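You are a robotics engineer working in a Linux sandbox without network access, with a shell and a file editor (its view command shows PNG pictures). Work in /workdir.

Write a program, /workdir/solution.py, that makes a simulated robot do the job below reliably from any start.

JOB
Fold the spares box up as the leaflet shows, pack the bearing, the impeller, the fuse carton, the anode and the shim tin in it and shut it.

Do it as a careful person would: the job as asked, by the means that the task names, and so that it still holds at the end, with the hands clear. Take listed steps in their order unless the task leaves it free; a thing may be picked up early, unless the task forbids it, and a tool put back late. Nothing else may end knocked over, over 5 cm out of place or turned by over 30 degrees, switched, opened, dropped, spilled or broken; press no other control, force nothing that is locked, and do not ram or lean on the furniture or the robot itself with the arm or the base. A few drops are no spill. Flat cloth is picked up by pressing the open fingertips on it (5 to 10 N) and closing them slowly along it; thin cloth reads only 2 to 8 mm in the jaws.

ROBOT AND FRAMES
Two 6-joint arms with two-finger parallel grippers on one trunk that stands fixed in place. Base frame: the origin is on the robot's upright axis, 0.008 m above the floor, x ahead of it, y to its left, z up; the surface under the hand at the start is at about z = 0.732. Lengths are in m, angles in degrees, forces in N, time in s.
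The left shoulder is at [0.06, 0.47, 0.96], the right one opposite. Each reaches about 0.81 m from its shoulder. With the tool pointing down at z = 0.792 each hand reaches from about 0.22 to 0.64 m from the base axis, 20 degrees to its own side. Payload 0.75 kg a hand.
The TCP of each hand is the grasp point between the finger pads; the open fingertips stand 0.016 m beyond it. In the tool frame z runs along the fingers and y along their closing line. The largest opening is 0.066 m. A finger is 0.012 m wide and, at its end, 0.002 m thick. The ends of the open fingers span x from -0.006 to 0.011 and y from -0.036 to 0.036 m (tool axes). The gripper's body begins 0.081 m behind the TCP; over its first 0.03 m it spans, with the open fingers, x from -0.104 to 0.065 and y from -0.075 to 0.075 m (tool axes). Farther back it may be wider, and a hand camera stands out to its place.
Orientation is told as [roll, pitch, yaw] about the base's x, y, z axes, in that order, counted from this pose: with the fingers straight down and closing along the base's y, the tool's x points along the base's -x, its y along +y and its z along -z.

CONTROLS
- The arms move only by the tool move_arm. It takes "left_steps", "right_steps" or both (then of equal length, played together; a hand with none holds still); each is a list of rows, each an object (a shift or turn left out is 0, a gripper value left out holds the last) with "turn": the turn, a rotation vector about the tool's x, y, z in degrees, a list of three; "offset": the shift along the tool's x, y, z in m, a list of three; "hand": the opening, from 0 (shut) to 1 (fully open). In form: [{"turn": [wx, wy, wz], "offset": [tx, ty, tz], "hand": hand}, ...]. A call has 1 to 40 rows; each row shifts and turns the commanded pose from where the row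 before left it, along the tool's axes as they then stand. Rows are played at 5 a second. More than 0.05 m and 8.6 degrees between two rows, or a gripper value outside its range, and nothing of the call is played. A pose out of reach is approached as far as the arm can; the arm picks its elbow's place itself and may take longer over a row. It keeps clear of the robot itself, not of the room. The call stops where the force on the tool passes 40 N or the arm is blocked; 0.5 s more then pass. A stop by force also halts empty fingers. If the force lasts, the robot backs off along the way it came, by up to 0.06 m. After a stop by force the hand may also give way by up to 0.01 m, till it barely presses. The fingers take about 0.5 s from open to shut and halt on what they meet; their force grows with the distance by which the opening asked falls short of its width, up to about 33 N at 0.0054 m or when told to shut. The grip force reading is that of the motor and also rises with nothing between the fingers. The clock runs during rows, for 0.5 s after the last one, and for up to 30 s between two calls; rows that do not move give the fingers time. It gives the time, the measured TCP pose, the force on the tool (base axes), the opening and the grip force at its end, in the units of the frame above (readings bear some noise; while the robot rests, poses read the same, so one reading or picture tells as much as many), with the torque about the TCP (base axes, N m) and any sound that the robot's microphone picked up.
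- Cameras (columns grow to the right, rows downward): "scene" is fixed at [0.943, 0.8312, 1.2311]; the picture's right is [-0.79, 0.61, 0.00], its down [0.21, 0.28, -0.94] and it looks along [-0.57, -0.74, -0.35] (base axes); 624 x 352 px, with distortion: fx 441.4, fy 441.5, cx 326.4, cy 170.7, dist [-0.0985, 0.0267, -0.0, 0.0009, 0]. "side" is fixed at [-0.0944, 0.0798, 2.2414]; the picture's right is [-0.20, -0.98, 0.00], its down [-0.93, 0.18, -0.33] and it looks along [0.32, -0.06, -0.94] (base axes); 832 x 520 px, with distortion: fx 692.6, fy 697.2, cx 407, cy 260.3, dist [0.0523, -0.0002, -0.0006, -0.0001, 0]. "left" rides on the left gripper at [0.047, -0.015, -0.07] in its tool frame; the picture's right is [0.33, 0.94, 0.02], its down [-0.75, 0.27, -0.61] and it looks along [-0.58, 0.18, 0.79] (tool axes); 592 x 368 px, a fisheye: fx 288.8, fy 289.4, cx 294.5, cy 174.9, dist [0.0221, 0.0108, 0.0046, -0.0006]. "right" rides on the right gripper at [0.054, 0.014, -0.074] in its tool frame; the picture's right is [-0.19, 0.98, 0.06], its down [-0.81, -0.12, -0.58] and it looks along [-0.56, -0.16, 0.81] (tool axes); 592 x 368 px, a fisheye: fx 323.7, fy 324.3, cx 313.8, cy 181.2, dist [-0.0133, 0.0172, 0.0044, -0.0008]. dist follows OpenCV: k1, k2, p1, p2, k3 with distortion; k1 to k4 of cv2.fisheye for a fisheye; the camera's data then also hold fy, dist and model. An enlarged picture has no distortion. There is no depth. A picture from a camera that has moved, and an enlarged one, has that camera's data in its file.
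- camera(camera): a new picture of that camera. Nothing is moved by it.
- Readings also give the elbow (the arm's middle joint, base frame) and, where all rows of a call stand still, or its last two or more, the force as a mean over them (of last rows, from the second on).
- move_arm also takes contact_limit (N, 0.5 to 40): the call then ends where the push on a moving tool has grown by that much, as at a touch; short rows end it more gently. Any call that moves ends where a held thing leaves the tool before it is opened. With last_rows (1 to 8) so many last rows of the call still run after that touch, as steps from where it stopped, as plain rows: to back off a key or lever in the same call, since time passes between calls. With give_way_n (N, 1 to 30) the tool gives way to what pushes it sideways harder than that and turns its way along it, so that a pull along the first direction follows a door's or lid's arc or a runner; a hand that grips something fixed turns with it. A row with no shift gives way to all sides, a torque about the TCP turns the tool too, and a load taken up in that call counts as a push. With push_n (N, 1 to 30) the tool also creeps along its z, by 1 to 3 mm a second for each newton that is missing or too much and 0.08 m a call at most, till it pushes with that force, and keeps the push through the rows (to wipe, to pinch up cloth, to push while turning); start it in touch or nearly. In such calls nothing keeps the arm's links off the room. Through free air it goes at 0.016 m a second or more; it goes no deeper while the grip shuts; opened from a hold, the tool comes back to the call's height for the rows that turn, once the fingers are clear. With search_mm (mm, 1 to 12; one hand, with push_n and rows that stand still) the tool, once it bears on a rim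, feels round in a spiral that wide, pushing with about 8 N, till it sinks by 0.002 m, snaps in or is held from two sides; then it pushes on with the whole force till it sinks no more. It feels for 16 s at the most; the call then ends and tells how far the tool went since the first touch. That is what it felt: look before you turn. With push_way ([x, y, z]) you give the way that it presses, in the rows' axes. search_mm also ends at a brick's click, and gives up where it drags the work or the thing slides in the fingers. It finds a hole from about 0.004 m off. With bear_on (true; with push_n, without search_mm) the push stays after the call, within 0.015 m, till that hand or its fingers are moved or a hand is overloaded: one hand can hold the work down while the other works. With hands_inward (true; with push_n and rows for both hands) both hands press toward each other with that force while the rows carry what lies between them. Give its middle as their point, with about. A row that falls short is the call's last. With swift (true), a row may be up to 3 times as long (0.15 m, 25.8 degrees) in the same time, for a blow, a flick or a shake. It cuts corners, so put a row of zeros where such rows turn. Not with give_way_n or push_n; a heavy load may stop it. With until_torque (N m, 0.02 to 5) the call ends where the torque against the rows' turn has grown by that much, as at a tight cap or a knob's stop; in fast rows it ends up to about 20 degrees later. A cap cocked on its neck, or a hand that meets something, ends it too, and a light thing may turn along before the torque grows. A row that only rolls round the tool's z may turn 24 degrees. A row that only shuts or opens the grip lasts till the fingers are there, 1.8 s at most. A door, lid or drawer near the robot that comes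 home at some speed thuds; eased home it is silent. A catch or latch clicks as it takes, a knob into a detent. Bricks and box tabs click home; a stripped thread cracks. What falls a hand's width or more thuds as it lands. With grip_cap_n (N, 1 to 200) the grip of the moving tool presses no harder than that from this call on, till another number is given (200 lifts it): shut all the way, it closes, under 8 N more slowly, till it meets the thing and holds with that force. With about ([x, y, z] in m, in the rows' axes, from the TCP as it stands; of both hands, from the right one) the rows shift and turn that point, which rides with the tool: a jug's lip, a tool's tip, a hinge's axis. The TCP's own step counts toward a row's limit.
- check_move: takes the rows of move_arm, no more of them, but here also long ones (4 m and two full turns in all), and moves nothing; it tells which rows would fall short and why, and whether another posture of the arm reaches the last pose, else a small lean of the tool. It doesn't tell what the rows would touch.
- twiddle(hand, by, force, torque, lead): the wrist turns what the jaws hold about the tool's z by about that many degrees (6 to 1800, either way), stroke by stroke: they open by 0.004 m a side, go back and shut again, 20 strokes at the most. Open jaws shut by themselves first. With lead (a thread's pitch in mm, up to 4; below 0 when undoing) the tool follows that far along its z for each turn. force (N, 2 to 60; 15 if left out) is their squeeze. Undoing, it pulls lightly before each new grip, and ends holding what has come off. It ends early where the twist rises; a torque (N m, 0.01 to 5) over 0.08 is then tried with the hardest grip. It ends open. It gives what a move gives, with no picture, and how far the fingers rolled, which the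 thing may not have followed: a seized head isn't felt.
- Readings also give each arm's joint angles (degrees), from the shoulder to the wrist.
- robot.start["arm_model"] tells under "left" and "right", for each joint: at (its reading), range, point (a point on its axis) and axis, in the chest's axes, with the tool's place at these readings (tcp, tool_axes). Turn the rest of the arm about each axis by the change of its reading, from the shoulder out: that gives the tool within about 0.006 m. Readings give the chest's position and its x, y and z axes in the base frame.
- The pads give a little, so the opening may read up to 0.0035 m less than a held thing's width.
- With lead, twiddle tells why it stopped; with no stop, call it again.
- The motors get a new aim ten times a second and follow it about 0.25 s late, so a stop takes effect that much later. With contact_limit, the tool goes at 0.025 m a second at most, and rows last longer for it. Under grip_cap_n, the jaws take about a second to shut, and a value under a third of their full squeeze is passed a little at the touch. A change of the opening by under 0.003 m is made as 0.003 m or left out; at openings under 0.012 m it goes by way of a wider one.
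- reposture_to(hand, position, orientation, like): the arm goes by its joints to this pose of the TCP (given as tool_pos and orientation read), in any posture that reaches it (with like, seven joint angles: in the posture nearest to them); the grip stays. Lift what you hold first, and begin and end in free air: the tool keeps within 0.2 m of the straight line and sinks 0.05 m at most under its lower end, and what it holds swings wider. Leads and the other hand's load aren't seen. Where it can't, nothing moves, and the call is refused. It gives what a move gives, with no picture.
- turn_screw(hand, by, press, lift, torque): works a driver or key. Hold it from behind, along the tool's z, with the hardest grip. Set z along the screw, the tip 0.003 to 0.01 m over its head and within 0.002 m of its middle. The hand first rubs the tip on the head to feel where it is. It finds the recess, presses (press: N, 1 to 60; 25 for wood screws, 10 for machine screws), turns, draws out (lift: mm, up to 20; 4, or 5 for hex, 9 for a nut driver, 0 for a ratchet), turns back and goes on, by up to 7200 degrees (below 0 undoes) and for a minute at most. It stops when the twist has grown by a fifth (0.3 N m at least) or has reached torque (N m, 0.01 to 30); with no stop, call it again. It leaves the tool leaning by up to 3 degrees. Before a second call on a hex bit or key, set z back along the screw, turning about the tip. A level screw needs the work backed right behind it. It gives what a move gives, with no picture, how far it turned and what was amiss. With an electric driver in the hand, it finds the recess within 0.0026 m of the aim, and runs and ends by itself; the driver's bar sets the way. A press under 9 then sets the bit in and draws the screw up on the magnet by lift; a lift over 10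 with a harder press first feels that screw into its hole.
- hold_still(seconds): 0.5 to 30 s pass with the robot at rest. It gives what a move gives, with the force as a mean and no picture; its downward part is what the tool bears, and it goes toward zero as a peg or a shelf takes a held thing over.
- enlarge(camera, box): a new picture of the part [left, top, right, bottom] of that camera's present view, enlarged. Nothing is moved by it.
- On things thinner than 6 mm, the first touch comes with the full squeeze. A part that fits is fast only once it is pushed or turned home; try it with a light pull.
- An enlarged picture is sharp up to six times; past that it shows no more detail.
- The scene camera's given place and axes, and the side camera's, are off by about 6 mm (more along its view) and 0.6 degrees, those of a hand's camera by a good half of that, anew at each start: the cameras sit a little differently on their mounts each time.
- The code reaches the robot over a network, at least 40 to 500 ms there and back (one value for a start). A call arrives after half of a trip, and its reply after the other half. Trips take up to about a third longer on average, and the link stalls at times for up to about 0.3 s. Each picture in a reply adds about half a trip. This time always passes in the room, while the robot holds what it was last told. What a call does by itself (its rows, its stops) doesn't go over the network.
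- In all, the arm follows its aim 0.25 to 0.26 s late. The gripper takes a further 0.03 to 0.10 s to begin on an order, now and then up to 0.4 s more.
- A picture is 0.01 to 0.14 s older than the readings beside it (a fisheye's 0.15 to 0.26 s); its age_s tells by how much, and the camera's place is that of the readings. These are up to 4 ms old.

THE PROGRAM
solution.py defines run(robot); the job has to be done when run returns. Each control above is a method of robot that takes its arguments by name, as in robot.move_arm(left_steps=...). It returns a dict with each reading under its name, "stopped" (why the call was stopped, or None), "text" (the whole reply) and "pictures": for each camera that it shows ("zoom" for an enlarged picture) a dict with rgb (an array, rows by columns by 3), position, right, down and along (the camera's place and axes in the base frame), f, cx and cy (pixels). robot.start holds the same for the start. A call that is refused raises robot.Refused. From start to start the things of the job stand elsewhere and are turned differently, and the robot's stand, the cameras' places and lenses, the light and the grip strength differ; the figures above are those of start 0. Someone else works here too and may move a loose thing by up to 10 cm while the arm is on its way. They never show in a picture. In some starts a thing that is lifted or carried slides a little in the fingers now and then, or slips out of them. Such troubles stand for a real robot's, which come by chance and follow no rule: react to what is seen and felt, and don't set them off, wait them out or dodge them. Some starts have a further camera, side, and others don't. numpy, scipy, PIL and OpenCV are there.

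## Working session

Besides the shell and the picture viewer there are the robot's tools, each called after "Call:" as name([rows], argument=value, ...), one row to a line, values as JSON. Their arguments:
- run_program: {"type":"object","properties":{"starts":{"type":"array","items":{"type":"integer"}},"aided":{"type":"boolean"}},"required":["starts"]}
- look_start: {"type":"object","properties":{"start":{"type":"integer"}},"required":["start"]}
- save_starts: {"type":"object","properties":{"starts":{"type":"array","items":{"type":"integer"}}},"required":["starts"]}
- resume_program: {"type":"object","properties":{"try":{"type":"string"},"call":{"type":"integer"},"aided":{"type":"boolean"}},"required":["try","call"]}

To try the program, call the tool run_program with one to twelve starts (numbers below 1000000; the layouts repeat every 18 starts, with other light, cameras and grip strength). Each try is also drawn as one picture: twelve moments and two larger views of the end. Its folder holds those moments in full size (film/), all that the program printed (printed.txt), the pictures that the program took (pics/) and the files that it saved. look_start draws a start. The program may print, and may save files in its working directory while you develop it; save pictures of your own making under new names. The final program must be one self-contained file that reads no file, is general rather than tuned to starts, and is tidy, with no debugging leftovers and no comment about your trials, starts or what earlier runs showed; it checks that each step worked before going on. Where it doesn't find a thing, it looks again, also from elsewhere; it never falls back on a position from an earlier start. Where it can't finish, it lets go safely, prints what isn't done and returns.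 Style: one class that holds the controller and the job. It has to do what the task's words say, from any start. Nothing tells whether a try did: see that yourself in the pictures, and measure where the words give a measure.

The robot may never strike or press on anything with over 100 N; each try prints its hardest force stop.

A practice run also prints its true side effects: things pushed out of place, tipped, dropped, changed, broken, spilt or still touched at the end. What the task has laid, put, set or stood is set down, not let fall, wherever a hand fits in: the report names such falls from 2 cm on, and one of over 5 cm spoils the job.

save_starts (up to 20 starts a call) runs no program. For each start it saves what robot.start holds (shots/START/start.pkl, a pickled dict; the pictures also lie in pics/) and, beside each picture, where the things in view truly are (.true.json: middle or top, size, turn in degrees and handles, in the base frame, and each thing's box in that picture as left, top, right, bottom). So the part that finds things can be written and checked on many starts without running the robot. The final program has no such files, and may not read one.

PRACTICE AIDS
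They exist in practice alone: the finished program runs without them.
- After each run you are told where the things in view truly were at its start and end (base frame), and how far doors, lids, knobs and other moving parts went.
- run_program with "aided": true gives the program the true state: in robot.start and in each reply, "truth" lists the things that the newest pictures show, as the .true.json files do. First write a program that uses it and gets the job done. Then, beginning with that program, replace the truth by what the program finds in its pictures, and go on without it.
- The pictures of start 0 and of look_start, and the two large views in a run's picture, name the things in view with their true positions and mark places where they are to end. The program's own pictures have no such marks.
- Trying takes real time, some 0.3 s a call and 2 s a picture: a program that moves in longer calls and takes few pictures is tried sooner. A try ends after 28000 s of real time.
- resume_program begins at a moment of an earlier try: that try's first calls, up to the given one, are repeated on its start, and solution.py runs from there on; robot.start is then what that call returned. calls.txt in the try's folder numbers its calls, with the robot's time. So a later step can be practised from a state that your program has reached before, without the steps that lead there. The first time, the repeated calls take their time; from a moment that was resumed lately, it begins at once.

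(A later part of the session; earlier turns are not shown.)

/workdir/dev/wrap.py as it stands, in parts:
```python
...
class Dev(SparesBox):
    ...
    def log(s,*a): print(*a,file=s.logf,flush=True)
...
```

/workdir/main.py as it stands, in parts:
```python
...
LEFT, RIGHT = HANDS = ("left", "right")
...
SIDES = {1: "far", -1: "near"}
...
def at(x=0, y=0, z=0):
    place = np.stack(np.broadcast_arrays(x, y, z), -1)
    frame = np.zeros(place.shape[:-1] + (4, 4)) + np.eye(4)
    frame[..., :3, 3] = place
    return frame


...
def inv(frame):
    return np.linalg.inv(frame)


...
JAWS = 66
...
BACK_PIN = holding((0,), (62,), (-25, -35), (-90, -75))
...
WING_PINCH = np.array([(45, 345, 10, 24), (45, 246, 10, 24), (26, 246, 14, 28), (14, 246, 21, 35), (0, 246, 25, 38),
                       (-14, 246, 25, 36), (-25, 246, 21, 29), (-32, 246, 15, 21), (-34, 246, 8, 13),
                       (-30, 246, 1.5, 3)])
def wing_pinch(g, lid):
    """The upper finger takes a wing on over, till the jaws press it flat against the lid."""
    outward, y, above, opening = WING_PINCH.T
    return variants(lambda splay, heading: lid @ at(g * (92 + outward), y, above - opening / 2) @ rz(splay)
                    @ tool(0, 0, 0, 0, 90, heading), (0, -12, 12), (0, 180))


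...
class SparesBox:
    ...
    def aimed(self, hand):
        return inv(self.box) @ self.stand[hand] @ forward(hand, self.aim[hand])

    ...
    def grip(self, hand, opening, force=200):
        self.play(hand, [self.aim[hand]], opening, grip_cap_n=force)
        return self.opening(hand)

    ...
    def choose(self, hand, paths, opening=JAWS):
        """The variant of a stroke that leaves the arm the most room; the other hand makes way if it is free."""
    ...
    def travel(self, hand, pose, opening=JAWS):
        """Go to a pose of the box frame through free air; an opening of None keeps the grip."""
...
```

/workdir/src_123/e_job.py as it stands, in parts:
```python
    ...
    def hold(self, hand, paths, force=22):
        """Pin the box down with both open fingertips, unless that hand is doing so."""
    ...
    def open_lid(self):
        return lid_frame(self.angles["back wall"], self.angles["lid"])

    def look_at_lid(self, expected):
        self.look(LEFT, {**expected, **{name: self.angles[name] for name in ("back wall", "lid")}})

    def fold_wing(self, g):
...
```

View /tmp/m.png

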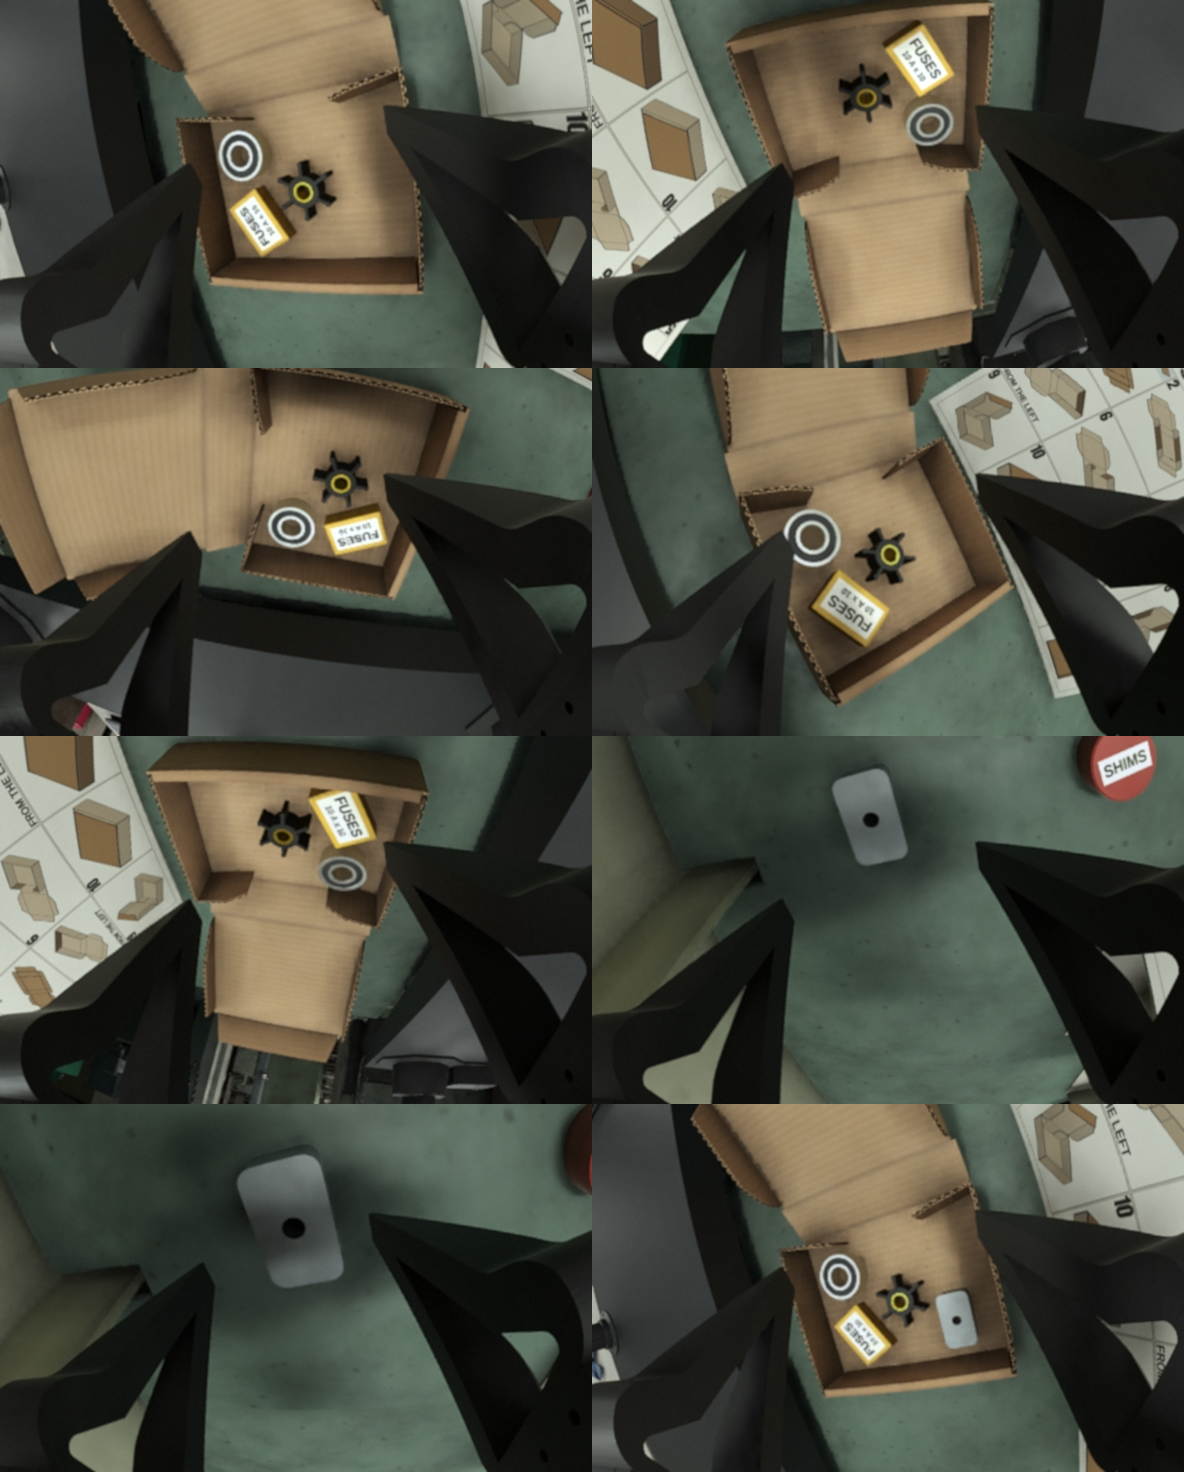

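```bash
cd /workdir && cat dev/lg; ls runs | grep -E "^(070|072|08|09)" | tr '\n' ' '; echo; ls runs/072_start36; grep -n -i "wing" runs/072_start36/log.txt | head -20; sed -n 1,60p dev/wrap.py
```

```text
#!/usr/bin/env python3
# lg RUN START [from to] [regex]: compact log; box error only when it changes
import sys,re
a=sys.argv; lo,hi=(int(a[3]),int(a[4])) if len(a)>4 else (0,99999); last=None; n=0
for l in open(f'/workdir/runs/{int(a[1]):03d}_start{a[2]}/log.txt'):
    l=re.sub(r'stops so far: \d+, the hardest at \d+ N','',l); l=re.sub(r'stopped in row.*held.*','(lost)',l); l=re.sub(r' \(\w+ hand\): the force on the tool passed its limit at (\d+ N).*',r' \1',l)
    l=re.sub(r'(left|right) joints allow.*?(?=stopped|heard|$)','',l); l=re.sub(r'head pan[^]]*\]','',l); l=re.sub(r' +',' ',l).replace('[ ','[').strip(); m=re.match(r'\d+',l); n=int(m[0]) if m else n
    e=re.search(r' @(\S+)',l); moved=False
    if e:
        v=[float(x) for x in e[1].split(',')]; moved=last is None or max(abs(x-y) for x,y in zip(v,last))>1.5
        if moved: last=v
        else: l=l.replace(e[0],'')
    if re.search(r'(travel|anchor|rise) \[[^]]*\] w\d+ N\S+ P\S+$',l) or not lo<=n<=hi: continue
    if len(a)>5 and not re.search(a[5],l): continue
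    print(l[:140])
070_start10 070_start11 070_start12 070_start13 070_start18 070_start21 070_start22 070_start26 070_start33 072_start36 072_start37 072_start38 072_start41 072_start42 072_start43 072_start44 072_start45 072_start50 072_start51 072_start52 072_start53 083_start114 083_start126 083_start144 083_start54 083_start57 083_start85 084_start114 085_start100 085_start104 085_start111 085_start139 085_start145 085_start54 085_start56 085_start57 086_start56 087_start56 088_start56 089_start56 090_start56 091_start56 092_start300 092_start301 092_start302 092_start303 092_start304 092_start305 092_start306 092_start307 092_start308 092_start309 092_start310 092_start311 093_start126 093_start301 093_start36 093_start37 093_start53 094_start37 094_start38 094_start51 094_start53 095_start312 095_start313 095_start314 095_start315 095_start316 095_start317 095_start318 095_start319 095_start320 095_start321 095_start322 095_start323 096_start37 097_start38 098_start37 099_start37 
calls.txt
end.pkl
film.png
log.txt
printed.txt
s0.pkl
s1.pkl
s10.pkl
s11.pkl
s12.pkl
s13.pkl
s14.pkl
s15.pkl
s16.pkl
s17.pkl
s18.pkl
s19.pkl
s2.pkl
s3.pkl
s4.pkl
s5.pkl
s6.pkl
s7.pkl
s8.pkl
s9.pkl
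solution.py
340:380 r fold_wing/hold [ 0 61  3] w66 N0 P-1  @3,7,-1,1
343:383 l fold_wing/travel [ 38 224 165] w45 N0 P-0  @3,7,-1,1
344:384 l fold_wing/travel [123 304 145] w45 N0 P-1  @3,8,-1,1
345:385 l fold_wing [120 223  92] w45 N0 P0  @3,8,-1,1
347:387 l fold_wing [110 214 108] w2 N24 P-1 fW48 @4,9,-1,1
348:388 l fold_wing/grip [111 213 109] w22 N0 P-2 bw33 fW41 @4,9,-1,1
349:389 l fold_wing [110 294 157] w22 N0 P-2  @4,9,-1,1
355:397 l fold_wing/travel [139 307 140] w24 N0 P-1  @3,7,-1,1
356:398 l fold_wing [136 222  88] w24 N0 P6  @3,7,-1,1
357:399 l fold_wing [ 68 225  90] w6 N12 P2 fW172 @2,9,-1,2
358:400 l fold_wing/grip [ 68 225  90] w5 N24 P2  @2,9,-1,2
359:401 l fold_wing/grip [ 67 224  89] w15 N3 P1 bw32 fW155 @2,9,-1,2
360:402 l fold_wing [ 63 210 105] w66 N0 P1 bw30 fW94 @2,9,-1,2
361:403 l fold_wing [ 63 295 158] w66 N0 P-2  @2,9,-1,2
367:410 l fold_wing/travel [-119  306  139] w45 N0 P-2  @3,7,-1,1
368:411 l fold_wing [-119  226   91] w45 N0 P3  @3,7,-1,1
370:413 l fold_wing [-109  215  107] w2 N24 P-1 nW48 @3,7,-1,1
371:414 l fold_wing/grip [-110  214  107] w22 N0 P-2 nW39 @3,7,-1,1
372:415 l fold_wing [-110  293  156] w22 N0 P-5  @3,7,-1,1
377:422 l fold_wing/travel [-135  303  143] w24 N0 P4  @3,7,-1,1
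"""dev subclass: truth logging, checkpoints"""
import sys,pickle,time,traceback; sys.path.insert(0,'/workdir')
from main import *
import main
from PIL import Image
np.set_printoptions(suppress=True,linewidth=200,precision=1)
TN={'left side':'near side','right side':'far side','left front ear':'near front ear','right front ear':'far front ear','left back ear':'near back ear','right back ear':'far back ear','left lid wing':'near wing','right lid wing':'far wing','lid flap':'flap'}
short=lambda n:''.join(w[0] for w in n.split()) if n not in('far wing','near wing','flap') else {'far wing':'fW','near wing':'nW','flap':'fl'}[n]
class Dev(SparesBox):
    def __init__(s,robot,resume=None):
        super().__init__(robot); s.n=0; s.true={}; s.tt={}; s.cams=robot.start['pictures']
        if resume: s.__dict__.update(pickle.load(open(resume,'rb')))
        if resume and not s.shapes: s.shapes={n:v[0] for n,v in SPARES.items()}
        s.pics=[]; s.shots=[]; s.t0=time.time(); s.logf=open('log.txt','w'); s.eat(robot.start)
    def log(s,*a): print(*a,file=s.logf,flush=True)
    def eat(s,r):
        s.fresh={}
        for t in r.get('truth') or []:
            s.tt[t['name']]=t
            if 'now' in t: n=t['name'][11:]; s.true[TN.get(n,n)]=s.fresh[TN.get(n,n)]=t['now']
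    def err(s):
        t=s.tt.get('spares box')
        if t is None or s.box is None: return ''
        e=apply(inv(s.box),[1000*np.array(t['centre'])])[0]
        return f"@{e[0]:.0f},{e[1]:.0f},{e[2]:.0f},{t['yaw']-yaw(s.box):.0f}"+(f" tilt{t['tilt']}" if t['tilt'] else '')
    def call(s,name,**kw):
        old=dict(s.true); r=super().call(name,**kw); s.n+=1; s.eat(r)
        if name in('move_arm','reposture_to'):
            h=LEFT if 'left_steps' in kw or kw.get('hand')==LEFT else RIGHT
            fs=[f.name for f in traceback.extract_stack() if f.filename.endswith(('main.py','solution.py')) and f.name not in('call','play','run','attempt','<lambda>','work','go','<genexpr>')]
            extra=[l[:150] for l in r['text'].split('\n') if not l.startswith(('left_','right_','left joints','right joints','time_s','chest','head pan','stops so far')) and l.strip() and 'stopped: None' not in l]
            ch=' '.join(f"{short(k)}{v:.0f}" for k,v in s.fresh.items() if abs(v-old.get(k,0))>=1.5)
            s.log(s.n,h[0],'/'.join(fs[-2:]),s.reached(h)[:3,3].round().astype(int),f"w{s.opening(h):.0f} N{r[h+'_grip_force']:.0f} P{-s.deflection(h)[1]/s.give(h):.0f}" if name=='move_arm' else 'w0 N0 P0',ch,s.err(),*extra)
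        return r
    def load_offset(s,*a):
        v=super().load_offset(*a); s.log(f'OFF {v:.0f}'); return v
    def snap(s,h):
        p=super().snap(h); p.update(n=s.n,true=dict(s.true),tt=dict(s.tt),box=s.box,angles=dict(s.angles)); s.pics.append(p); return p
    def true_box(s):
        P=[];W=[]
        for n,p in(('back wall',(0,81.7)),('front wall',(0,-81.8)),('left side',(-96.6,0)),('right side',(96.6,0))):
            t=s.tt.get('spares box '+n)
            if TN.get(n,n) in s.fresh: P.append(p); W.append(t['pivot'][:2])
        t=s.tt['spares box']; P=np.c_[P+[(0,0)],np.zeros(len(P)+1)]; W=1000*np.array(W+[t['centre'][:2]])
        x=least_squares(lambda x:np.r_[(apply(at(x[0],x[1])@rz(x[2]),P)[:,:2]-W).ravel(),x[2]-t['yaw']],[0,0,0]).x
        return at(x[0],x[1],s.box[2,3])@rz(x[2])
    def sync(s):
        if not s.tt: return
        s.call('hold_still',seconds=.5); s.box=getattr(s,'corr',np.eye(4))@s.true_box(); s.angles.update({k:v for k,v in s.true.items() if k in PANELS})
    def old(s,f):
        d=pickle.load(open(f,'rb')); s.box=d['B'].copy(); s.box[:3,3]*=1000; s.adrift=set(); s.n=d['n']; s.cams=d['cams']
        for h in HANDS:
            for k in('zero','aim','sent'): getattr(s,k)[h]=np.degrees(d[k][h])
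            s.way[h]=d['way'][h]; s.trim[h]=np.degrees(d['trim'][h][1]); s.backlash[h]=np.zeros(6)
    def zoom(s,p=(0,50,40),half=220,cam='scene'):
        c=s.cams[cam]; P=np.array([c['right'],c['down'],c['along']])@(apply(s.box,[p])[0]-1000*np.array(c['position'])); u,v=c['cx']+c['f']*P[0]/P[2],c['cy']+c['f']*P[1]/P[2]; H,W=c['rgb'].shape[:2]; a=half/P[2]*c['f']
        s.show(s.call('enlarge',camera=cam,box=[int(max(0,u-a)),int(max(0,v-a*H/W)),int(min(W,u+a)),int(min(H,v+a*H/W))])['pictures']['zoom']['rgb'])
    def show(s,im):
        s.shots.append(cv2.resize(im,(592,368))); sheet(s.shots,'sheet.png')
    def mark(s,name):
```

```bash
cd /workdir && grep -n -A22 "WING_PINCH =" src/a_strokes.py; grep -n -A16 "def wing_pinch" src/a_strokes.py; grep -n -A14 "LID_PUSH =" src/a_strokes.py; grep -n -A16 "def lid_push" src/a_strokes.py
```

```text
152:WING_PINCH = np.array([(45, 345, 10, 24), (45, 246, 10, 24), (26, 246, 14, 28), (14, 246, 21, 35), (0, 246, 25, 38),
153-                       (-14, 246, 25, 36), (-25, 246, 21, 29), (-32, 246, 15, 21), (-34, 246, 8, 13),
154-                       (-30, 246, 1.5, 3)])
155-
156-
157-def wing_pinch(g, lid):
158-    """The upper finger takes a wing on over, till the jaws press it flat against the lid."""
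159-    outward, y, above, opening = WING_PINCH.T
160-    return variants(lambda splay, heading: lid @ at(g * (92 + outward), y, above - opening / 2) @ rz(splay)
161-                    @ tool(0, 0, 0, 0, 90, heading), (0, -12, 12), (0, 180))
162-
163-
164-def flap_fold(back, lid, start):
165-    """The jaws take the flap by its faces and turn it in, letting the lid sink meanwhile."""
166-    angles = np.array([start, start, 25, 40, 60, 80, 95, 108, 85, 55, 55])
167-    sunk = np.array([0, 0, .1, .2, .3, .4, .45, .5, .3, 0, 0])
168-    frames = lid_frame(back * (1 - sunk), lid) @ at(0, 283.8) @ rx(angles)
169-    return variants(lambda x, heading: frames @ tool(x, np.r_[65, [14] * 9, 65], 0, 0, 90, heading), (0, 30, -30), (0, 180))
170-
171-
172-# Angles of back wall and lid, how far from its crease the upper finger pushes the lid, and the hand's lean.
173-LID_PUSH = np.array([(14, 0, 260, 72), (15, 0, 200, 72), (17, 0, 140, 72), (30, 0, 135, 76), (50, 2, 115, 70),
174-                     (70, 4, 90, 62), (90, 6, 62, 55), (92, 25, 57, 53), (92, 45, 55, 50), (92, 62, 56, 37)])
157:def wing_pinch(g, lid):
158-    """The upper finger takes a wing on over, till the jaws press it flat against the lid."""
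159-    outward, y, above, opening = WING_PINCH.T
160-    return variants(lambda splay, heading: lid @ at(g * (92 + outward), y, above - opening / 2) @ rz(splay)
161-                    @ tool(0, 0, 0, 0, 90, heading), (0, -12, 12), (0, 180))
162-
163-
164-def flap_fold(back, lid, start):
165-    """The jaws take the flap by its faces and turn it in, letting the lid sink meanwhile."""
166-    angles = np.array([start, start, 25, 40, 60, 80, 95, 108, 85, 55, 55])
167-    sunk = np.array([0, 0, .1, .2, .3, .4, .45, .5, .3, 0, 0])
168-    frames = lid_frame(back * (1 - sunk), lid) @ at(0, 283.8) @ rx(angles)
169-    return variants(lambda x, heading: frames @ tool(x, np.r_[65, [14] * 9, 65], 0, 0, 90, heading), (0, 30, -30), (0, 180))
170-
171-
172-# Angles of back wall and lid, how far from its crease the upper finger pushes the lid, and the hand's lean.
173-LID_PUSH = np.array([(14, 0, 260, 72), (15, 0, 200, 72), (17, 0, 140, 72), (30, 0, 135, 76), (50, 2, 115, 70),
173:LID_PUSH = np.array([(14, 0, 260, 72), (15, 0, 200, 72), (17, 0, 140, 72), (30, 0, 135, 76), (50, 2, 115, 70),
174-                     (70, 4, 90, 62), (90, 6, 62, 55), (92, 25, 57, 53), (92, 45, 55, 50), (92, 62, 56, 37)])
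175-
176-
177-def lid_push():
178-    """The upper finger raises the lid and tips it over the box; the lower one ends behind the back wall."""
179-    back, lid, lever, lean = LID_PUSH.T
180-    tips = (lid_frame(back, lid) @ at(0, 130.9 + lever, -3))[:, :3, 3].T
181-    opening = np.interp(back, [30, 70], [0, JAWS])
182-    return variants(lambda x, heading: at(x) @ tool(*tips, 0, lean, heading, -opening / 2 * cos(heading)),
183-                    (0, 30, -30), (0, 180))
184-
185-
186-# Slope of the lid, angle of the flap, the lower finger's place on it, and an allowance for the arm's give.
187-FLAP_TUCK = np.array([(44, 45, 29, 0), (32, 48, 29, 0), (22, 53, 29, 0), (22, 65, 29, 2), (22, 80, 29, 5), (21, 95, 29, 9),
177:def lid_push():
178-    """The upper finger raises the lid and tips it over the box; the lower one ends behind the back wall."""
179-    back, lid, lever, lean = LID_PUSH.T
180-    tips = (lid_frame(back, lid) @ at(0, 130.9 + lever, -3))[:, :3, 3].T
181-    opening = np.interp(back, [30, 70], [0, JAWS])
182-    return variants(lambda x, heading: at(x) @ tool(*tips, 0, lean, heading, -opening / 2 * cos(heading)),
183-                    (0, 30, -30), (0, 180))
184-
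185-
186-# Slope of the lid, angle of the flap, the lower finger's place on it, and an allowance for the arm's give.
187-FLAP_TUCK = np.array([(44, 45, 29, 0), (32, 48, 29, 0), (22, 53, 29, 0), (22, 65, 29, 2), (22, 80, 29, 5), (21, 95, 29, 9),
188-                      (19, 104, 29, 12), (15, 104, 29, 12), (10.5, 102, 29, 12), (10, 65, 29, 4), (8, 30, 40, 0),
189-                      (4, 5, 40, 0), (0, -8, 40, 0)])
190-
191-
192-def flap_tuck():
193-    """With a fingertip on either side of the flap's crease, the jaws bend it in and take it down behind the front wall.
```

```bash
cd /workdir && cat > /tmp/w.py <<'E'
import glob,re
for f in sorted(glob.glob('runs/*/log.txt')):
    n=int(f.split('/')[1][:3])
    if n<70: continue
    out=[]
    for l in open(f):
        m=re.findall(r' ([fn]W\d+)',l)
        if m and re.match(r'\d+ [lr] ',l):
            st=l.split()[2]
            out.append((('' if 'fold_wing' in st else '<'+st+'>')+','.join(m)))
    if len(out)>4: print(f.split('/')[1],' '.join(o for o in out if not re.fullmatch(r'[fn]W([1-6]?\d|172)',o)))
E
python3 /tmp/w.py
```

```text
070_start10 fW152 fW92 nW160 nW94
070_start11 fW155 fW98 nW161 nW101
070_start12 fW160 fW92 nW162 nW93
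070_start13 fW150 fW92 nW160 nW92
070_start21 fW160 fW154 fW96 nW162 nW93
070_start22 fW156 fW94 nW159 nW94
070_start26 fW156 fW94 nW162 nW94
070_start33 fW151 fW95 nW160 nW93 <shut/tuck_flap>fW93
072_start36 fW155 fW94 nW160 nW94
072_start37 fW157 fW96 nW160 nW94
072_start38 fW161 fW95 nW161 nW94
072_start41 fW152 fW94 nW161 nW93
072_start42 fW163 fW156 fW96 nW157 nW95
072_start43 fW154 fW94 nW161 nW94
072_start44 fW155 fW94 nW160 nW92
072_start45 fW152 fW94 nW160 nW96
072_start50 fW152 fW94 nW160 nW94
072_start51 fW152 fW93 nW160 nW95
072_start52 fW152 fW95 nW161 nW94
072_start53 fW160 fW92 nW158 nW95
076_start100 fW160 fW96 nW160 nW96
076_start104 fW157 fW96 nW160 nW94
076_start105 fW156 fW94 nW160 nW95
076_start111 fW156 fW93 nW160 nW93
076_start55 fW160 fW93 nW162 nW94
083_start126 fW157 fW94 nW161 nW92
083_start144 fW147 fW101 nW157 nW94
083_start54 fW156 fW94 <shut/tuck_flap>fW91
083_start85 fW154 fW95 nW159 nW94
085_start100 fW162 fW96 nW161 nW97
085_start104 fW152 fW95 nW160 nW94
085_start111 fW154 fW95 nW160 nW93
085_start139 fW158 fW95 nW161 nW93
085_start145 fW156 fW94 nW159 nW95
085_start54 fW155 fW94 nW160 nW101
085_start56 fW158 fW92 nW157 nW92
085_start57 fW157 fW93 nW157 nW93
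093_start126 fW157 fW95 nW159 nW93
093_start301 fW156 fW94 nW159 nW94
093_start36 fW156 fW93 nW159 nW95
093_start37 fW155 fW95 nW162 nW95
093_start53 fW160 fW92 nW161 nW93 <shut/tuck_flap>nW90
094_start37 fW154 fW96 nW160 nW96
094_start38 fW162 fW95 nW160 nW102
094_start51 fW153 fW94 nW160 nW94
094_start53 fW160 fW92 nW161 nW93
108_start180 fW156 fW94 nW160 nW93
108_start332 fW156 fW95 nW161 nW93
108_start345 fW154 fW94 nW160 nW93
```

```bash
cd /workdir && for r in 070_start11 083_start144 085_start54 094_start38; do echo == $r; grep -B4 -A3 -E "[fn]W10[0-9]" runs/$r/log.txt | cut -c1-170; done; sed -n 60,100p dev/wrap.py | cut -c1-220
```

```text
== 070_start11
532 l fold_wing [-136  224   86] w24 N0 P1  @-4,0,-1,0
533 l fold_wing [-64 219  88] w8 N5 P1 nW172 fl-10 @-4,0,-1,-1
534 l fold_wing/grip [-64 219  88] w7 N5 P1  @-4,0,-1,-1
535 l fold_wing/grip [-64 219  88] w15 N1 P2 nW161 fl-8 @-4,0,-1,-1
536 l fold_wing [-62 209 105] w66 N0 P1 nW101 fl-12 @-4,0,-1,-1
537 l fold_wing [-62 291 158] w66 N0 P-5  @-4,0,-1,-1
538 l view/travel [ 22 131 193] w66 N0 P-3  @-4,0,-1,-1
540 l view/travel [-116  147  178] w66 N0 P4  @-4,0,-1,-1
542 l view/travel [-60 218 194] w66 N0 P1  @-4,0,-1,-1
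543 LOOK q0.94 1s [-1  0  0] bw33/32 l-1/-0 nW100/101
MARK s12 543 t=1479 real=1463
544 l fold_flap/travel [  1 315 126] w45 N0 P-4  @-4,0,-1,-0
545 l fold_flap [  1 266 112] w45 N0 P-2  @-4,0,-1,-0
== 083_start144
549 l fold_wing [136 218  91] w24 N0 P2  @6,-1,-2,1
550 l fold_wing [ 78 220  97] w4 N12 P4 bw37 fW172 l-4 @6,0,-2,3
551 l fold_wing/grip [ 78 220  96] w4 N12 P3  @6,0,-2,3
552 l fold_wing/grip [ 70 218  95] w16 N1 P2 bw34 fW147 l-2 @6,0,-2,3
553 l fold_wing [ 64 205 112] w66 N0 P-0 fW101 @6,0,-2,3
554 l fold_wing [ 62 288 165] w66 N0 P-1 bw34 @6,0,-2,3
555 l view/travel [107 149 229] w66 N0 P1  @7,-0,-2,3
556 l view/travel [117 140 225] w66 N0 P0  @7,-0,-2,3
558 l view/travel [-38 133 183] w66 N0 P-1  @7,-0,-2,3
560 l view/travel [ 38 211 182] w66 N0 P-1  @7,-0,-2,3
561 l view/travel [ 44 226 190] w66 N0 P-1  @7,-0,-2,3
562 LOOK q0.84 1s [1 5 0] bw43/34 l-11/-1 fl6/-12 fW100/101
MARK s11 562 t=1774 real=1985
563 r let_go/rise [ 0 57 74] w66 N0 P-0  @6,-0,-2,0
564 r take_wall/travel [ -2 -80  75] w30 N0 P5  @6,-0,-2,0
== 085_start54
555 l fold_wing [-138  215   97] w24 N0 P6  @1,5,-2,0
556 l fold_wing [-63 211  99] w8 N6 P2 nW172 @1,5,-2,0
557 l fold_wing/grip [-63 211  99] w8 N6 P2  @1,5,-2,0
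558 l fold_wing/grip [-63 212  99] w16 N1 P4 nW160 fl-10 @1,5,-2,0
559 l fold_wing [-63 201 115] w66 N0 P4 nW101 fl-13 @1,5,-2,0
560 l fold_wing [-62 281 172] w66 N0 P1  @1,5,-2,0
561 l view/travel [ 28 113 205] w66 N0 P3  @1,5,-2,0
563 l view/travel [-141  128  203] w66 N0 P5  @1,5,-2,0
565 l travel/anchor [-140  127  204] w0 N0 P0  @1,5,-2,0
566 l view/travel [-56 206 195] w66 N0 P1  @1,5,-2,0
567 LOOK q0.91 1s [3 1 1] bw37/36 l-1/-0 nW100/101
MARK s11 567 t=1555 real=1730
568 l fold_flap/travel [  1 304 182] w45 N0 P7  @-1,6,-2,0
569 l fold_flap/travel [  2 304 150] w45 N0 P3  @-1,6,-2,0
== 094_start38
463 l fold_wing [-136  212  103] w24 N0 P7  @3,2,-2,1
464 l fold_wing [-66 208 104] w6 N18 P4 nW172 fl-9 @3,2,-2,-0
465 l fold_wing/grip [-66 208 104] w6 N18 P4  @3,2,-2,-0
466 l fold_wing/grip [-66 209 104] w16 N1 P5 nW160 fl-11 @3,2,-2,-0
467 l fold_wing [-61 196 121] w66 N0 P2 nW102 fl-14 @3,2,-2,-0
468 l fold_wing [-63 273 183] w66 N0 P3  @3,2,-2,-0
469 l view/travel [ 10 103 203] w66 N0 P1  @3,2,-2,-0
471 l view/travel [-133  165  217] w66 N0 P5  @3,2,-2,-0
473 l view/travel [-67 218 186] w66 N0 P2  @3,2,-2,-0
474 LOOK q0.93 2s [1 1 0] bw38/38 l1/0 nW100/102
MARK s11 474 t=1432 real=1548
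475 l fold_flap/travel [  0 301 149] w45 N0 P3  @2,0,-2,0
476 l fold_flap [  0 254 132] w45 N0 P4  @2,0,-2,0
    def mark(s,name):
        pickle.dump({k:v for k,v in s.__dict__.items() if k not in('robot','pics','logf','pictures','shots')},open(name+'.pkl','wb'))
        if name=='end': pickle.dump([{k:v for k,v in p.items() if k not in('card','top','clear')} for p in s.pics],open('pics.pkl','wb'))
        s.log('MARK',name,s.n,f"t={s.reply['time_s']:.0f} real={time.time()-s.t0:.0f}")
    def report(s,task,e): s.log('FAIL',s.i,e); print(s.i,str(e)[:45]); s.zoom()
    def spare(s,n): t=s.tt[n]; return s.corr@at(*1000*np.array(t['centre'][:2]),s.box[2,3]-1.5)@rz(t['yaw'])
    def seek(s,names,*a):
        if s.tt and not hasattr(s,'corr'): s.call('hold_still',seconds=.5); s.corr=s.box@inv(s.true_box())
        n=len(s.pics); r=super().seek(names,*a); s.log('SEEK',r,len(s.pics)-n,list(s.spares)); return r
    def detect(s,p,n,sh,e):
        sc,pl=super().detect(p,n,sh,e); n,k=next((n,v.index(sh)) for n,v in SPARES.items() if sh in v)
        if sc>.55 or s.i: s.log(f"DET {n}/{k} z{s.camera(p)[2,3]-s.box[2,3]:.0f} {sc:.2f}",(inv(s.spare(n))@pl)[:2,3].round() if n in s.tt else '',f"pic{p['n']}")
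        return sc,pl
    def estimate(s,P,exp):
        P[0].update(exp=dict(exp),count=len(P)); t=time.time(); q=super().estimate(P,exp); e=to_vector(inv(s.corr@s.true_box())@s.box)[[0,1,5]].round().astype(int) if s.tt else ''
        s.log(f'{s.n} LOOK q{q:.2f} {time.time()-t:.0f}s',e,' '.join(f"{short(n)}{s.angles[n]:.0f}/{s.true.get(n,0):.0f}" for n in PANELS if n in exp or abs(s.angles[n]-s.true.get(n,s.angles[n]))>10)); return q
def drive(s,first=0,last=99):
    try:
        for s.i,(task,*step) in list(enumerate(s.steps()))[first:last]:
            if not s.attempt(task,*step): print('gave up'); return
            s.mark(f's{s.i}')
        if last>19: s.let_go(); s.park(RIGHT); s.park(LEFT); print('DONE')
    except Exception: s.log(traceback.format_exc()); print(traceback.format_exc()[-200:])
    finally: s.mark('end')
def load(run,k,name):
    """offline: state + pictures"""
    import glob,os
    d=glob.glob(f'/workdir/runs/{run:03d}_start{k}')[0]; s=Dev.__new__(Dev); s.__dict__.update(pickle.load(open(f'{d}/{name}.pkl','rb'))); s.logf=sys.stdout; s.outcomes=[{}]; s.loose=[]; s.__dict__.setdefault('stand',{h:
    s.pics=pickle.load(open(d+'/pics.pkl','rb')); s.dir=d; s.table=None if run<62 else s.table; s.random=np.random.default_rng(0); s.lenses={h:s.label(next(p for p in s.pics if p['hand']==h)) for h in HANDS if any(p['han
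def overlay(s,p,box=None,angles=None):
    im=p['rgb'].copy(); view=inv(s.camera(p))@(s.box if box is None else box)
    for c in prisms(view,s.angles if angles is None else angles):
        c=c[len(c)//2:]; pts=np.linspace(c,np.roll(c,-1,0),8,axis=1).reshape(-1,3); cv2.polylines(im,[(project(p,pts)*8).astype('i4')],True,(0,0,255),1,cv2.LINE_AA,3)
    if 'edges' in p:
        for e,c in zip(p['edges'],((255,0,0),(0,255,0))):
            for u,v in project(p,e[:,0]).round().astype(int): im[max(v-1,0):v+1,max(u-1,0):u+1]=c
    if s.leaflet is not None:
        c=apply(inv(s.camera(p))@s.leaflet@ry(30),[(0,-210,0),(0,210,0),(0,210,300),(0,-210,300)]); pts=np.linspace(c,np.roll(c,-1,0),20,axis=1).reshape(-1,3); cv2.polylines(im,[(project(p,pts)*8).astype('i4')],True,(255
    return im
def sheet(ims,name='/tmp/m.png',n=3,scale=1):
    ims=[cv2.resize(i,None,fx=scale,fy=scale,interpolation=cv2.INTER_AREA) for i in ims]; ims+=[ims[0]*0]*(-len(ims)%n)
```

```bash
cd /workdir && ls runs/*/s10.pkl | tail -12; grep -h "MARK s1[01]" runs/108_start332/log.txt runs/094_start38/log.txt; cat dev/full.py; grep -ho "[fn]W[0-9]*/[0-9]*" runs/0[789]*/log.txt runs/1*/log.txt | awk -F'[W/]' '$3>80{d=$2-$3; c[d]++} END{for(k in c) print k, c[k]}' | sort -n | tr '\n' ';'; sed -n '/def go(/,/def press(/p' src/b_motion.py | head -120
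```

```text
runs/093_start126/s10.pkl
runs/093_start301/s10.pkl
runs/093_start36/s10.pkl
runs/093_start37/s10.pkl
runs/093_start53/s10.pkl
runs/094_start37/s10.pkl
runs/094_start38/s10.pkl
runs/094_start51/s10.pkl
runs/094_start53/s10.pkl
runs/108_start180/s10.pkl
runs/108_start332/s10.pkl
runs/108_start345/s10.pkl
MARK s10 483 t=1387 real=1374
MARK s11 512 t=1471 real=1494
MARK s10 431 t=1289 real=1383
MARK s11 474 t=1432 real=1548
import sys; sys.path.insert(0,'/workdir/dev')
from wrap import *
def run(robot): drive(Dev(robot))
-3 4;-2 32;-1 37;0 9;1 1;2 3;3 5;4 4;5 1;6 1;    def go(self, hand, poses, openings=None, step=12, **options):
        """Move in straight lines through poses of the box frame; a list of openings goes with the poses."""
        poses = np.reshape(poses, (-1, 4, 4))
        last, path, marks = self.aimed(hand), [], [0]
        for pose in poses:
            change = to_vector(inv(last) @ pose)
            count = int(max(1, np.ceil(norm(change[:3]) / step - .01), np.ceil(norm(change[3:]) / 6.5)))
            path += [last @ from_vector(change * (i + 1) / count) for i in range(count)]
            marks.append(len(path))
            last = pose
        if np.ndim(openings):
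            openings = np.interp(np.arange(len(path)) + 1, marks, np.r_[self.opening(hand), openings])
        path = self.postures(hand, self.box @ np.array(path))
        require(self.can_follow(hand, path), f"the {hand} hand does not reach")
        self.play(hand, path, openings, **options)

    def grip(self, hand, opening, force=200):
        self.play(hand, [self.aim[hand]], opening, grip_cap_n=force)
        return self.opening(hand)

    def give(self, hand):
        """Degrees by which the shoulder yields to a newton under the fingertips."""
        return norm((forward(hand, self.aim[hand])[:3, 3] - SHOULDER[hand])[:2]) / SHOULDER_STIFFNESS

    def deflection(self, hand):
        """How far each joint is from where it would rest in free air."""
        return joints(hand, self.read_pose(hand)) - self.sent[hand] - lag(hand, self.aim[hand], self.way[hand])

    def set_press(self, hand, force):
        """Press down by the shoulder alone from the next move on; a lower Cartesian aim would drag the card."""
        self.trim[hand] = force * self.give(hand) + .3 if force else 0

    def press(self, hand, force):
```

```bash
cd /workdir && cat > dev/wing.py <<'E'
import sys; sys.path.insert(0,'/workdir/dev')
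from wrap import *
def pinch(s,g,lift,rows):
    wing = SIDES[g] + " wing"
    s.hold(RIGHT, BACK_PIN, 27)
    path, openings = s.choose(LEFT, wing_pinch(g, s.open_lid()), 30), WING_PINCH[:, 3]
    s.travel(LEFT, path[0], openings[0])
    s.go(LEFT, path[1], step=20)
    s.go(LEFT, path[2:], openings[2:], step=6, grip_cap_n=200)
    w=s.grip(LEFT, 0)
    s.grip(LEFT, 16)
    s.go(LEFT, at(*lift * s.open_lid()[:3, 2]) @ path[-1], [JAWS], step=lift/rows+.01)
    s.go(LEFT, path[0] @ inv(path[1]) @ s.aimed(LEFT), step=20)
    s.look_at_lid({wing: 94})
    s.log('RES',g,lift,rows,f"w{w:.0f} est{s.angles[wing]:.0f} true{s.true[wing]:.1f} bw{s.true['back wall']:.0f} l{s.true['lid']:.0f}")
def go(robot,pk,variants):
    s=Dev(robot,pk); s.i=11
    try:
        s.fold_wing(-1); s.log('RES first',s.true['near wing'])
        for g in (-1,1):
            s.loose=[SIDES[g]+' wing','back wall','lid']
            for v in variants: pinch(s,g,*v)
    except Exception: s.log(traceback.format_exc()); print(traceback.format_exc()[-300:])
E
cat > solution.py <<'E'
import sys; sys.path.insert(0,'/workdir/dev')
from wing import *
def run(robot): go(robot,'/workdir/runs/094_start38/s10.pkl',[(21,5),(26,5),(21,4),(26,4),(21,3),(21,8),(21,5),(26,5),(21,4)])
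E
grep -n -A12 "def begin" src/e_job.py
```

```text
93:    def begin(self, panel, *others):
94-        """Make room for folding a panel; from then on it may move, and these others with it."""
95-        self.make_room(panel)
96-        self.loose = [panel, *others]
97-
98-    def fetch_blank(self):
99-        """Find the blank; one that lies far to a side is drawn within easy reach of both arms and surveyed again."""
100-        self.survey()
101-        if abs(self.box[1, 3] + 60) > 260:
102-            self.make_room("far side")
103-            self.survey()
104-
105-    def drag(self, move):
```

Call:
resume_program(try="094_start38", call=431, aided=true)

```text
start 38: the program ran to its end; ended at 1322 s after 10 calls; force stops 0; side effects: none; picture: runs/124_start38/film.png
truly, at the start (base frame, m): spares box middle [0.394, -0.063, 0.744], turned 30.0 degrees; bearing middle [0.489, 0.363, 0.753], turned 147.0 degrees; spares box inside top [0.393, -0.061, 0.745], turned 30.0 degrees; impeller middle [0.22, 0.459, 0.753], turned 40.0 degrees; fuse carton middle [0.537, -0.313, 0.752], turned -31.0 degrees; anode middle [0.707, -0.218, 0.752], turned -60.0 degrees; shim tin middle [0.672, -0.361, 0.753], turned 136.0 degrees; spares box lid middle [0.291, 0.117, 0.744], turned to 0.0 degrees (shut 90.0, open 0.0); spares box right lid wing middle [0.386, 0.175, 0.744], turned to 0.0 degrees (shut 90.0, open 0.0); spares box back wall middle [0.341, 0.03, 0.744], turned to -0.0 degrees (shut 90.0, open 0.0); spares box lid flap middle [0.244, 0.201, 0.744], turned to 0.0 degrees (shut 90.0, open 0.0); spares box right back ear middle [0.447, 0.089, 0.744], turned to 0.0 degrees (shut 90.0, open 0.0); spares box left lid wing middle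 [0.193, 0.065, 0.744], turned to 0.0 degrees (shut 90.0, open 0.0); spares box left back ear middle [0.236, -0.031, 0.744], turned to 0.0 degrees (shut 90.0, open 0.0); spares box right side middle [0.499, -0.003, 0.744], turned to 0.0 degrees (shut 90.0, open 0.0); spares box left side middle [0.289, -0.123, 0.744], turned to 0.0 degrees (shut 90.0, open 0.0)
truly, at the end (base frame, m): spares box middle [0.427, -0.072, 0.744], turned 7.0 degrees; bearing middle [0.489, 0.363, 0.753], turned 147.0 degrees; spares box inside top [0.427, -0.071, 0.745], turned 7.0 degrees; impeller middle [0.22, 0.459, 0.753], turned 40.0 degrees; fuse carton middle [0.537, -0.313, 0.752], turned -31.0 degrees; anode middle [0.707, -0.218, 0.752], turned -60.0 degrees; shim tin middle [0.672, -0.361, 0.753], turned 136.0 degrees; spares box right lid wing middle [0.494, 0.112, 0.835], turned to 94.7 degrees (shut 90.0, open 0.0); spares box lid middle [0.404, 0.109, 0.818], turned to -0.3 degrees (shut 90.0, open 0.0); spares box right back ear middle [0.486, 0.011, 0.768], turned to 96.8 degrees (shut 90.0, open 0.0); spares box lid flap middle [0.393, 0.189, 0.871], turned to -13.6 degrees (shut 90.0, open 0.0); spares box back wall middle [0.414, 0.028, 0.759], turned to 36.5 degrees (shut 90.0, open 0.0); spares box right side middle [0.523, -0.06, 0.769], turned to 90.9 degrees (shut 90.0, open 0.0); leaflet middle [0.658, 0.115, 0.875], turned -54.0 degrees; spares box left back ear middle [0.349, -0.007, 0.768], turned to 97.0 degrees (shut 90.0, open 0.0); spares box left lid wing middle [0.293, 0.097, 0.82], turned to 0.1 degrees (shut 90.0, open 0.0)
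truly, parts that move: spares box lid turns from 90 (shut) to 0 (open) degrees: 0 at the start, -1.9 to 11.9 on the way, -0.3 at the end; spares box right lid wing turns from 90 (shut) to 0 (open) degrees: 0 at the start, 0 to 172 on the way, 94.7 at the end; spares box back wall turns from 90 (shut) to 0 (open) degrees: -0 at the start, -0 to 90.8 on the way, 36.5 at the end; spares box lid flap turns from 90 (shut) to 0 (open) degrees: 0 at the start, -41.3 to 9.3 on the way, -13.6 at the end; spares box right back ear turns from 90 (shut) to 0 (open) degrees: 0 at the start, -14 to 172 on the way, 96.8 at the end; spares box left lid wing turns from 90 (shut) to 0 (open) degrees: 0 at the start, 0 to 0.1 on the way, 0.1 at the end; spares box left back ear turns from 90 (shut) to 0 (open) degrees: 0 at the start, -31.9 to 172 on the way, 97 at the end; spares box right side turns from 90 (shut) to 0 (open) degrees: 0 at the start, 0 to 141.3 on the way, 90.9 at the end
lf.label(self.snap(hand))
           ~~~~~~~~~~^^^^^^^^^^^^^^^^^
  File "/workdir/main.py", line 1007, in label
    top_red, card_red, card_warmth, overexposed = self.colours[picture["hand"]]
    ^^^^^^^^^^^^^^^^^^^^^^^^^^^^^^^^^^^^^^^^^^^
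ValueError: not enough values to unpack (expected 4, got 3)
```

```bash
cd /workdir && grep -n "self.colours" src/*.py | cut -c1-200 && sed -i 's/    s=Dev(robot,pk); s.i=11/    s=Dev(robot,pk); s.i=11; s.colours={h:(*c,False)[:4] for h,c in s.colours.items()}/' dev/wing.py && grep -n "s.i=11" dev/wing.py
```

```text
src/b_motion.py:13:        self.lenses, self.colours = {}, {}  # a sample picture of each camera, and the tints it sees
src/c_see.py:48:        self.colours[pictures[0]["hand"]] = top, max(card, top + .22), np.median(warm[share > .8]), np.mean(light > 250) > .05
src/c_see.py:53:        top_red, card_red, card_warmth, overexposed = self.colours[picture["hand"]]
17:    s=Dev(robot,pk); s.i=11; s.colours={h:(*c,False)[:4] for h,c in s.colours.items()}
```

Call:
resume_program(try="094_start38", call=431, aided=true)

```text
start 38: the program ran to its end; ended at 1821 s after 161 calls; force stops 0; side effects: sb box is still touched; picture: runs/125_start38/film.png
truly, at the start (base frame, m): spares box middle [0.394, -0.063, 0.744], turned 30.0 degrees; bearing middle [0.489, 0.363, 0.753], turned 147.0 degrees; spares box inside top [0.393, -0.061, 0.745], turned 30.0 degrees; impeller middle [0.22, 0.459, 0.753], turned 40.0 degrees; fuse carton middle [0.537, -0.313, 0.752], turned -31.0 degrees; anode middle [0.707, -0.218, 0.752], turned -60.0 degrees; shim tin middle [0.672, -0.361, 0.753], turned 136.0 degrees; spares box lid middle [0.291, 0.117, 0.744], turned to 0.0 degrees (shut 90.0, open 0.0); spares box right lid wing middle [0.386, 0.175, 0.744], turned to 0.0 degrees (shut 90.0, open 0.0); spares box back wall middle [0.341, 0.03, 0.744], turned to -0.0 degrees (shut 90.0, open 0.0); spares box lid flap middle [0.244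, 0.201, 0.744], turned to 0.0 degrees (shut 90.0, open 0.0); spares box right back ear middle [0.447, 0.089, 0.744], turned to 0.0 degrees (shut 90.0, open 0.0); spares box left lid wing middle [0.193, 0.065, 0.744], turned to 0.0 degrees (shut 90.0, open 0.0); spares box left back ear middle [0.236, -0.031, 0.744], turned to 0.0 degrees (shut 90.0, open 0.0); spares box right side middle [0.499, -0.003, 0.744], turned to 0.0 degrees (shut 90.0, open 0.0); spares box left side middle [0.289, -0.123, 0.744], turned to 0.0 degrees (shut 90.0, open 0.0)
truly, at the end (base frame, m): spares box middle [0.429, -0.067, 0.744], turned 6.0 degrees; bearing middle [0.489, 0.363, 0.753], turned 147.0 degrees; spares box inside top [0.429, -0.065, 0.745], turned 6.0 degrees; impeller middle [0.22, 0.459, 0.753], turned 40.0 degrees; fuse carton middle [0.537, -0.313, 0.752], turned -31.0 degrees; anode middle [0.707, -0.218, 0.752], turned -60.0 degrees; shim tin middle [0.672, -0.361, 0.753], turned 136.0 degrees; spares box back wall middle [0.418, 0.033, 0.759], turned to 38.0 degrees (shut 90.0, open 0.0); spares box left back ear middle [0.352, 0.0, 0.768], turned to 96.9 degrees (shut 90.0, open 0.0); spares box right back ear middle [0.49, 0.015, 0.768], turned to 96.7 degrees (shut 90.0, open 0.0); spares box left side middle [0.334, -0.078, 0.769], turned to 90.3 degrees (shut 90.0, open 0.0); spares box right side middle [0.525, -0.056, 0.769], turned to 90.5 degrees (shut 90.0, open 0.0); spares box lid flap middle [0.401, 0.191, 0.877], turned to -13.6 degrees (shut 90.0, open 0.0); spares box inner wall middle [0.438, -0.141, 0.77], turned to 95.0 degrees (shut 90.0, open 0.0); spares box left lid wing middle [0.323, 0.094, 0.838], turned to 103.5 degrees (shut 90.0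, open 0.0); spares box front wall middle [0.438, -0.148, 0.769], turned to 89.4 degrees (shut 90.0, open 0.0)
truly, parts that move: spares box lid turns from 90 (shut) to 0 (open) degrees: 0 at the start, -1 to 1.3 on the way, -0.1 at the end; spares box right lid wing turns from 90 (shut) to 0 (open) degrees: 0 at the start, 0 to 94.7 on the way, 94.7 at the end; spares box back wall turns from 90 (shut) to 0 (open) degrees: -0 at the start, -0 to 39.9 on the way, 38 at the end; spares box lid flap turns from 90 (shut) to 0 (open) degrees: 0 at the start, -13.8 to 0 on the way, -13.6 at the end; spares box right back ear turns from 90 (shut) to 0 (open) degrees: 0 at the start, 0 to 96.8 on the way, 96.7 at the end; spares box left lid wing turns from 90 (shut) to 0 (open) degrees: 0 at the start, 0 to 172 on the way, 103.5 at the end; spares box left back ear turns from 90 (shut) to 0 (open) degrees: 0 at the start, 0 to 97.1 on the way, 96.9 at the end; spares box right side turns from 90 (shut) to 0 (open) degrees: 0 at the start, 0 to 91 on the way, 90.5 at the end
y", line 914, in choose
    require(merits.max() > -10, f"there is no room for the {hand} hand")
    ~~~~~~~^^^^^^^^^^^^^^^^^^^^^^^^^^^^^^^^^^^^^^^^^^^^^^^^^^^^^^^^^^^^^
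  File "/workdir/main.py", line 25, in require
    raise RuntimeError(complaint)
RuntimeError: there is no room for the left hand
```

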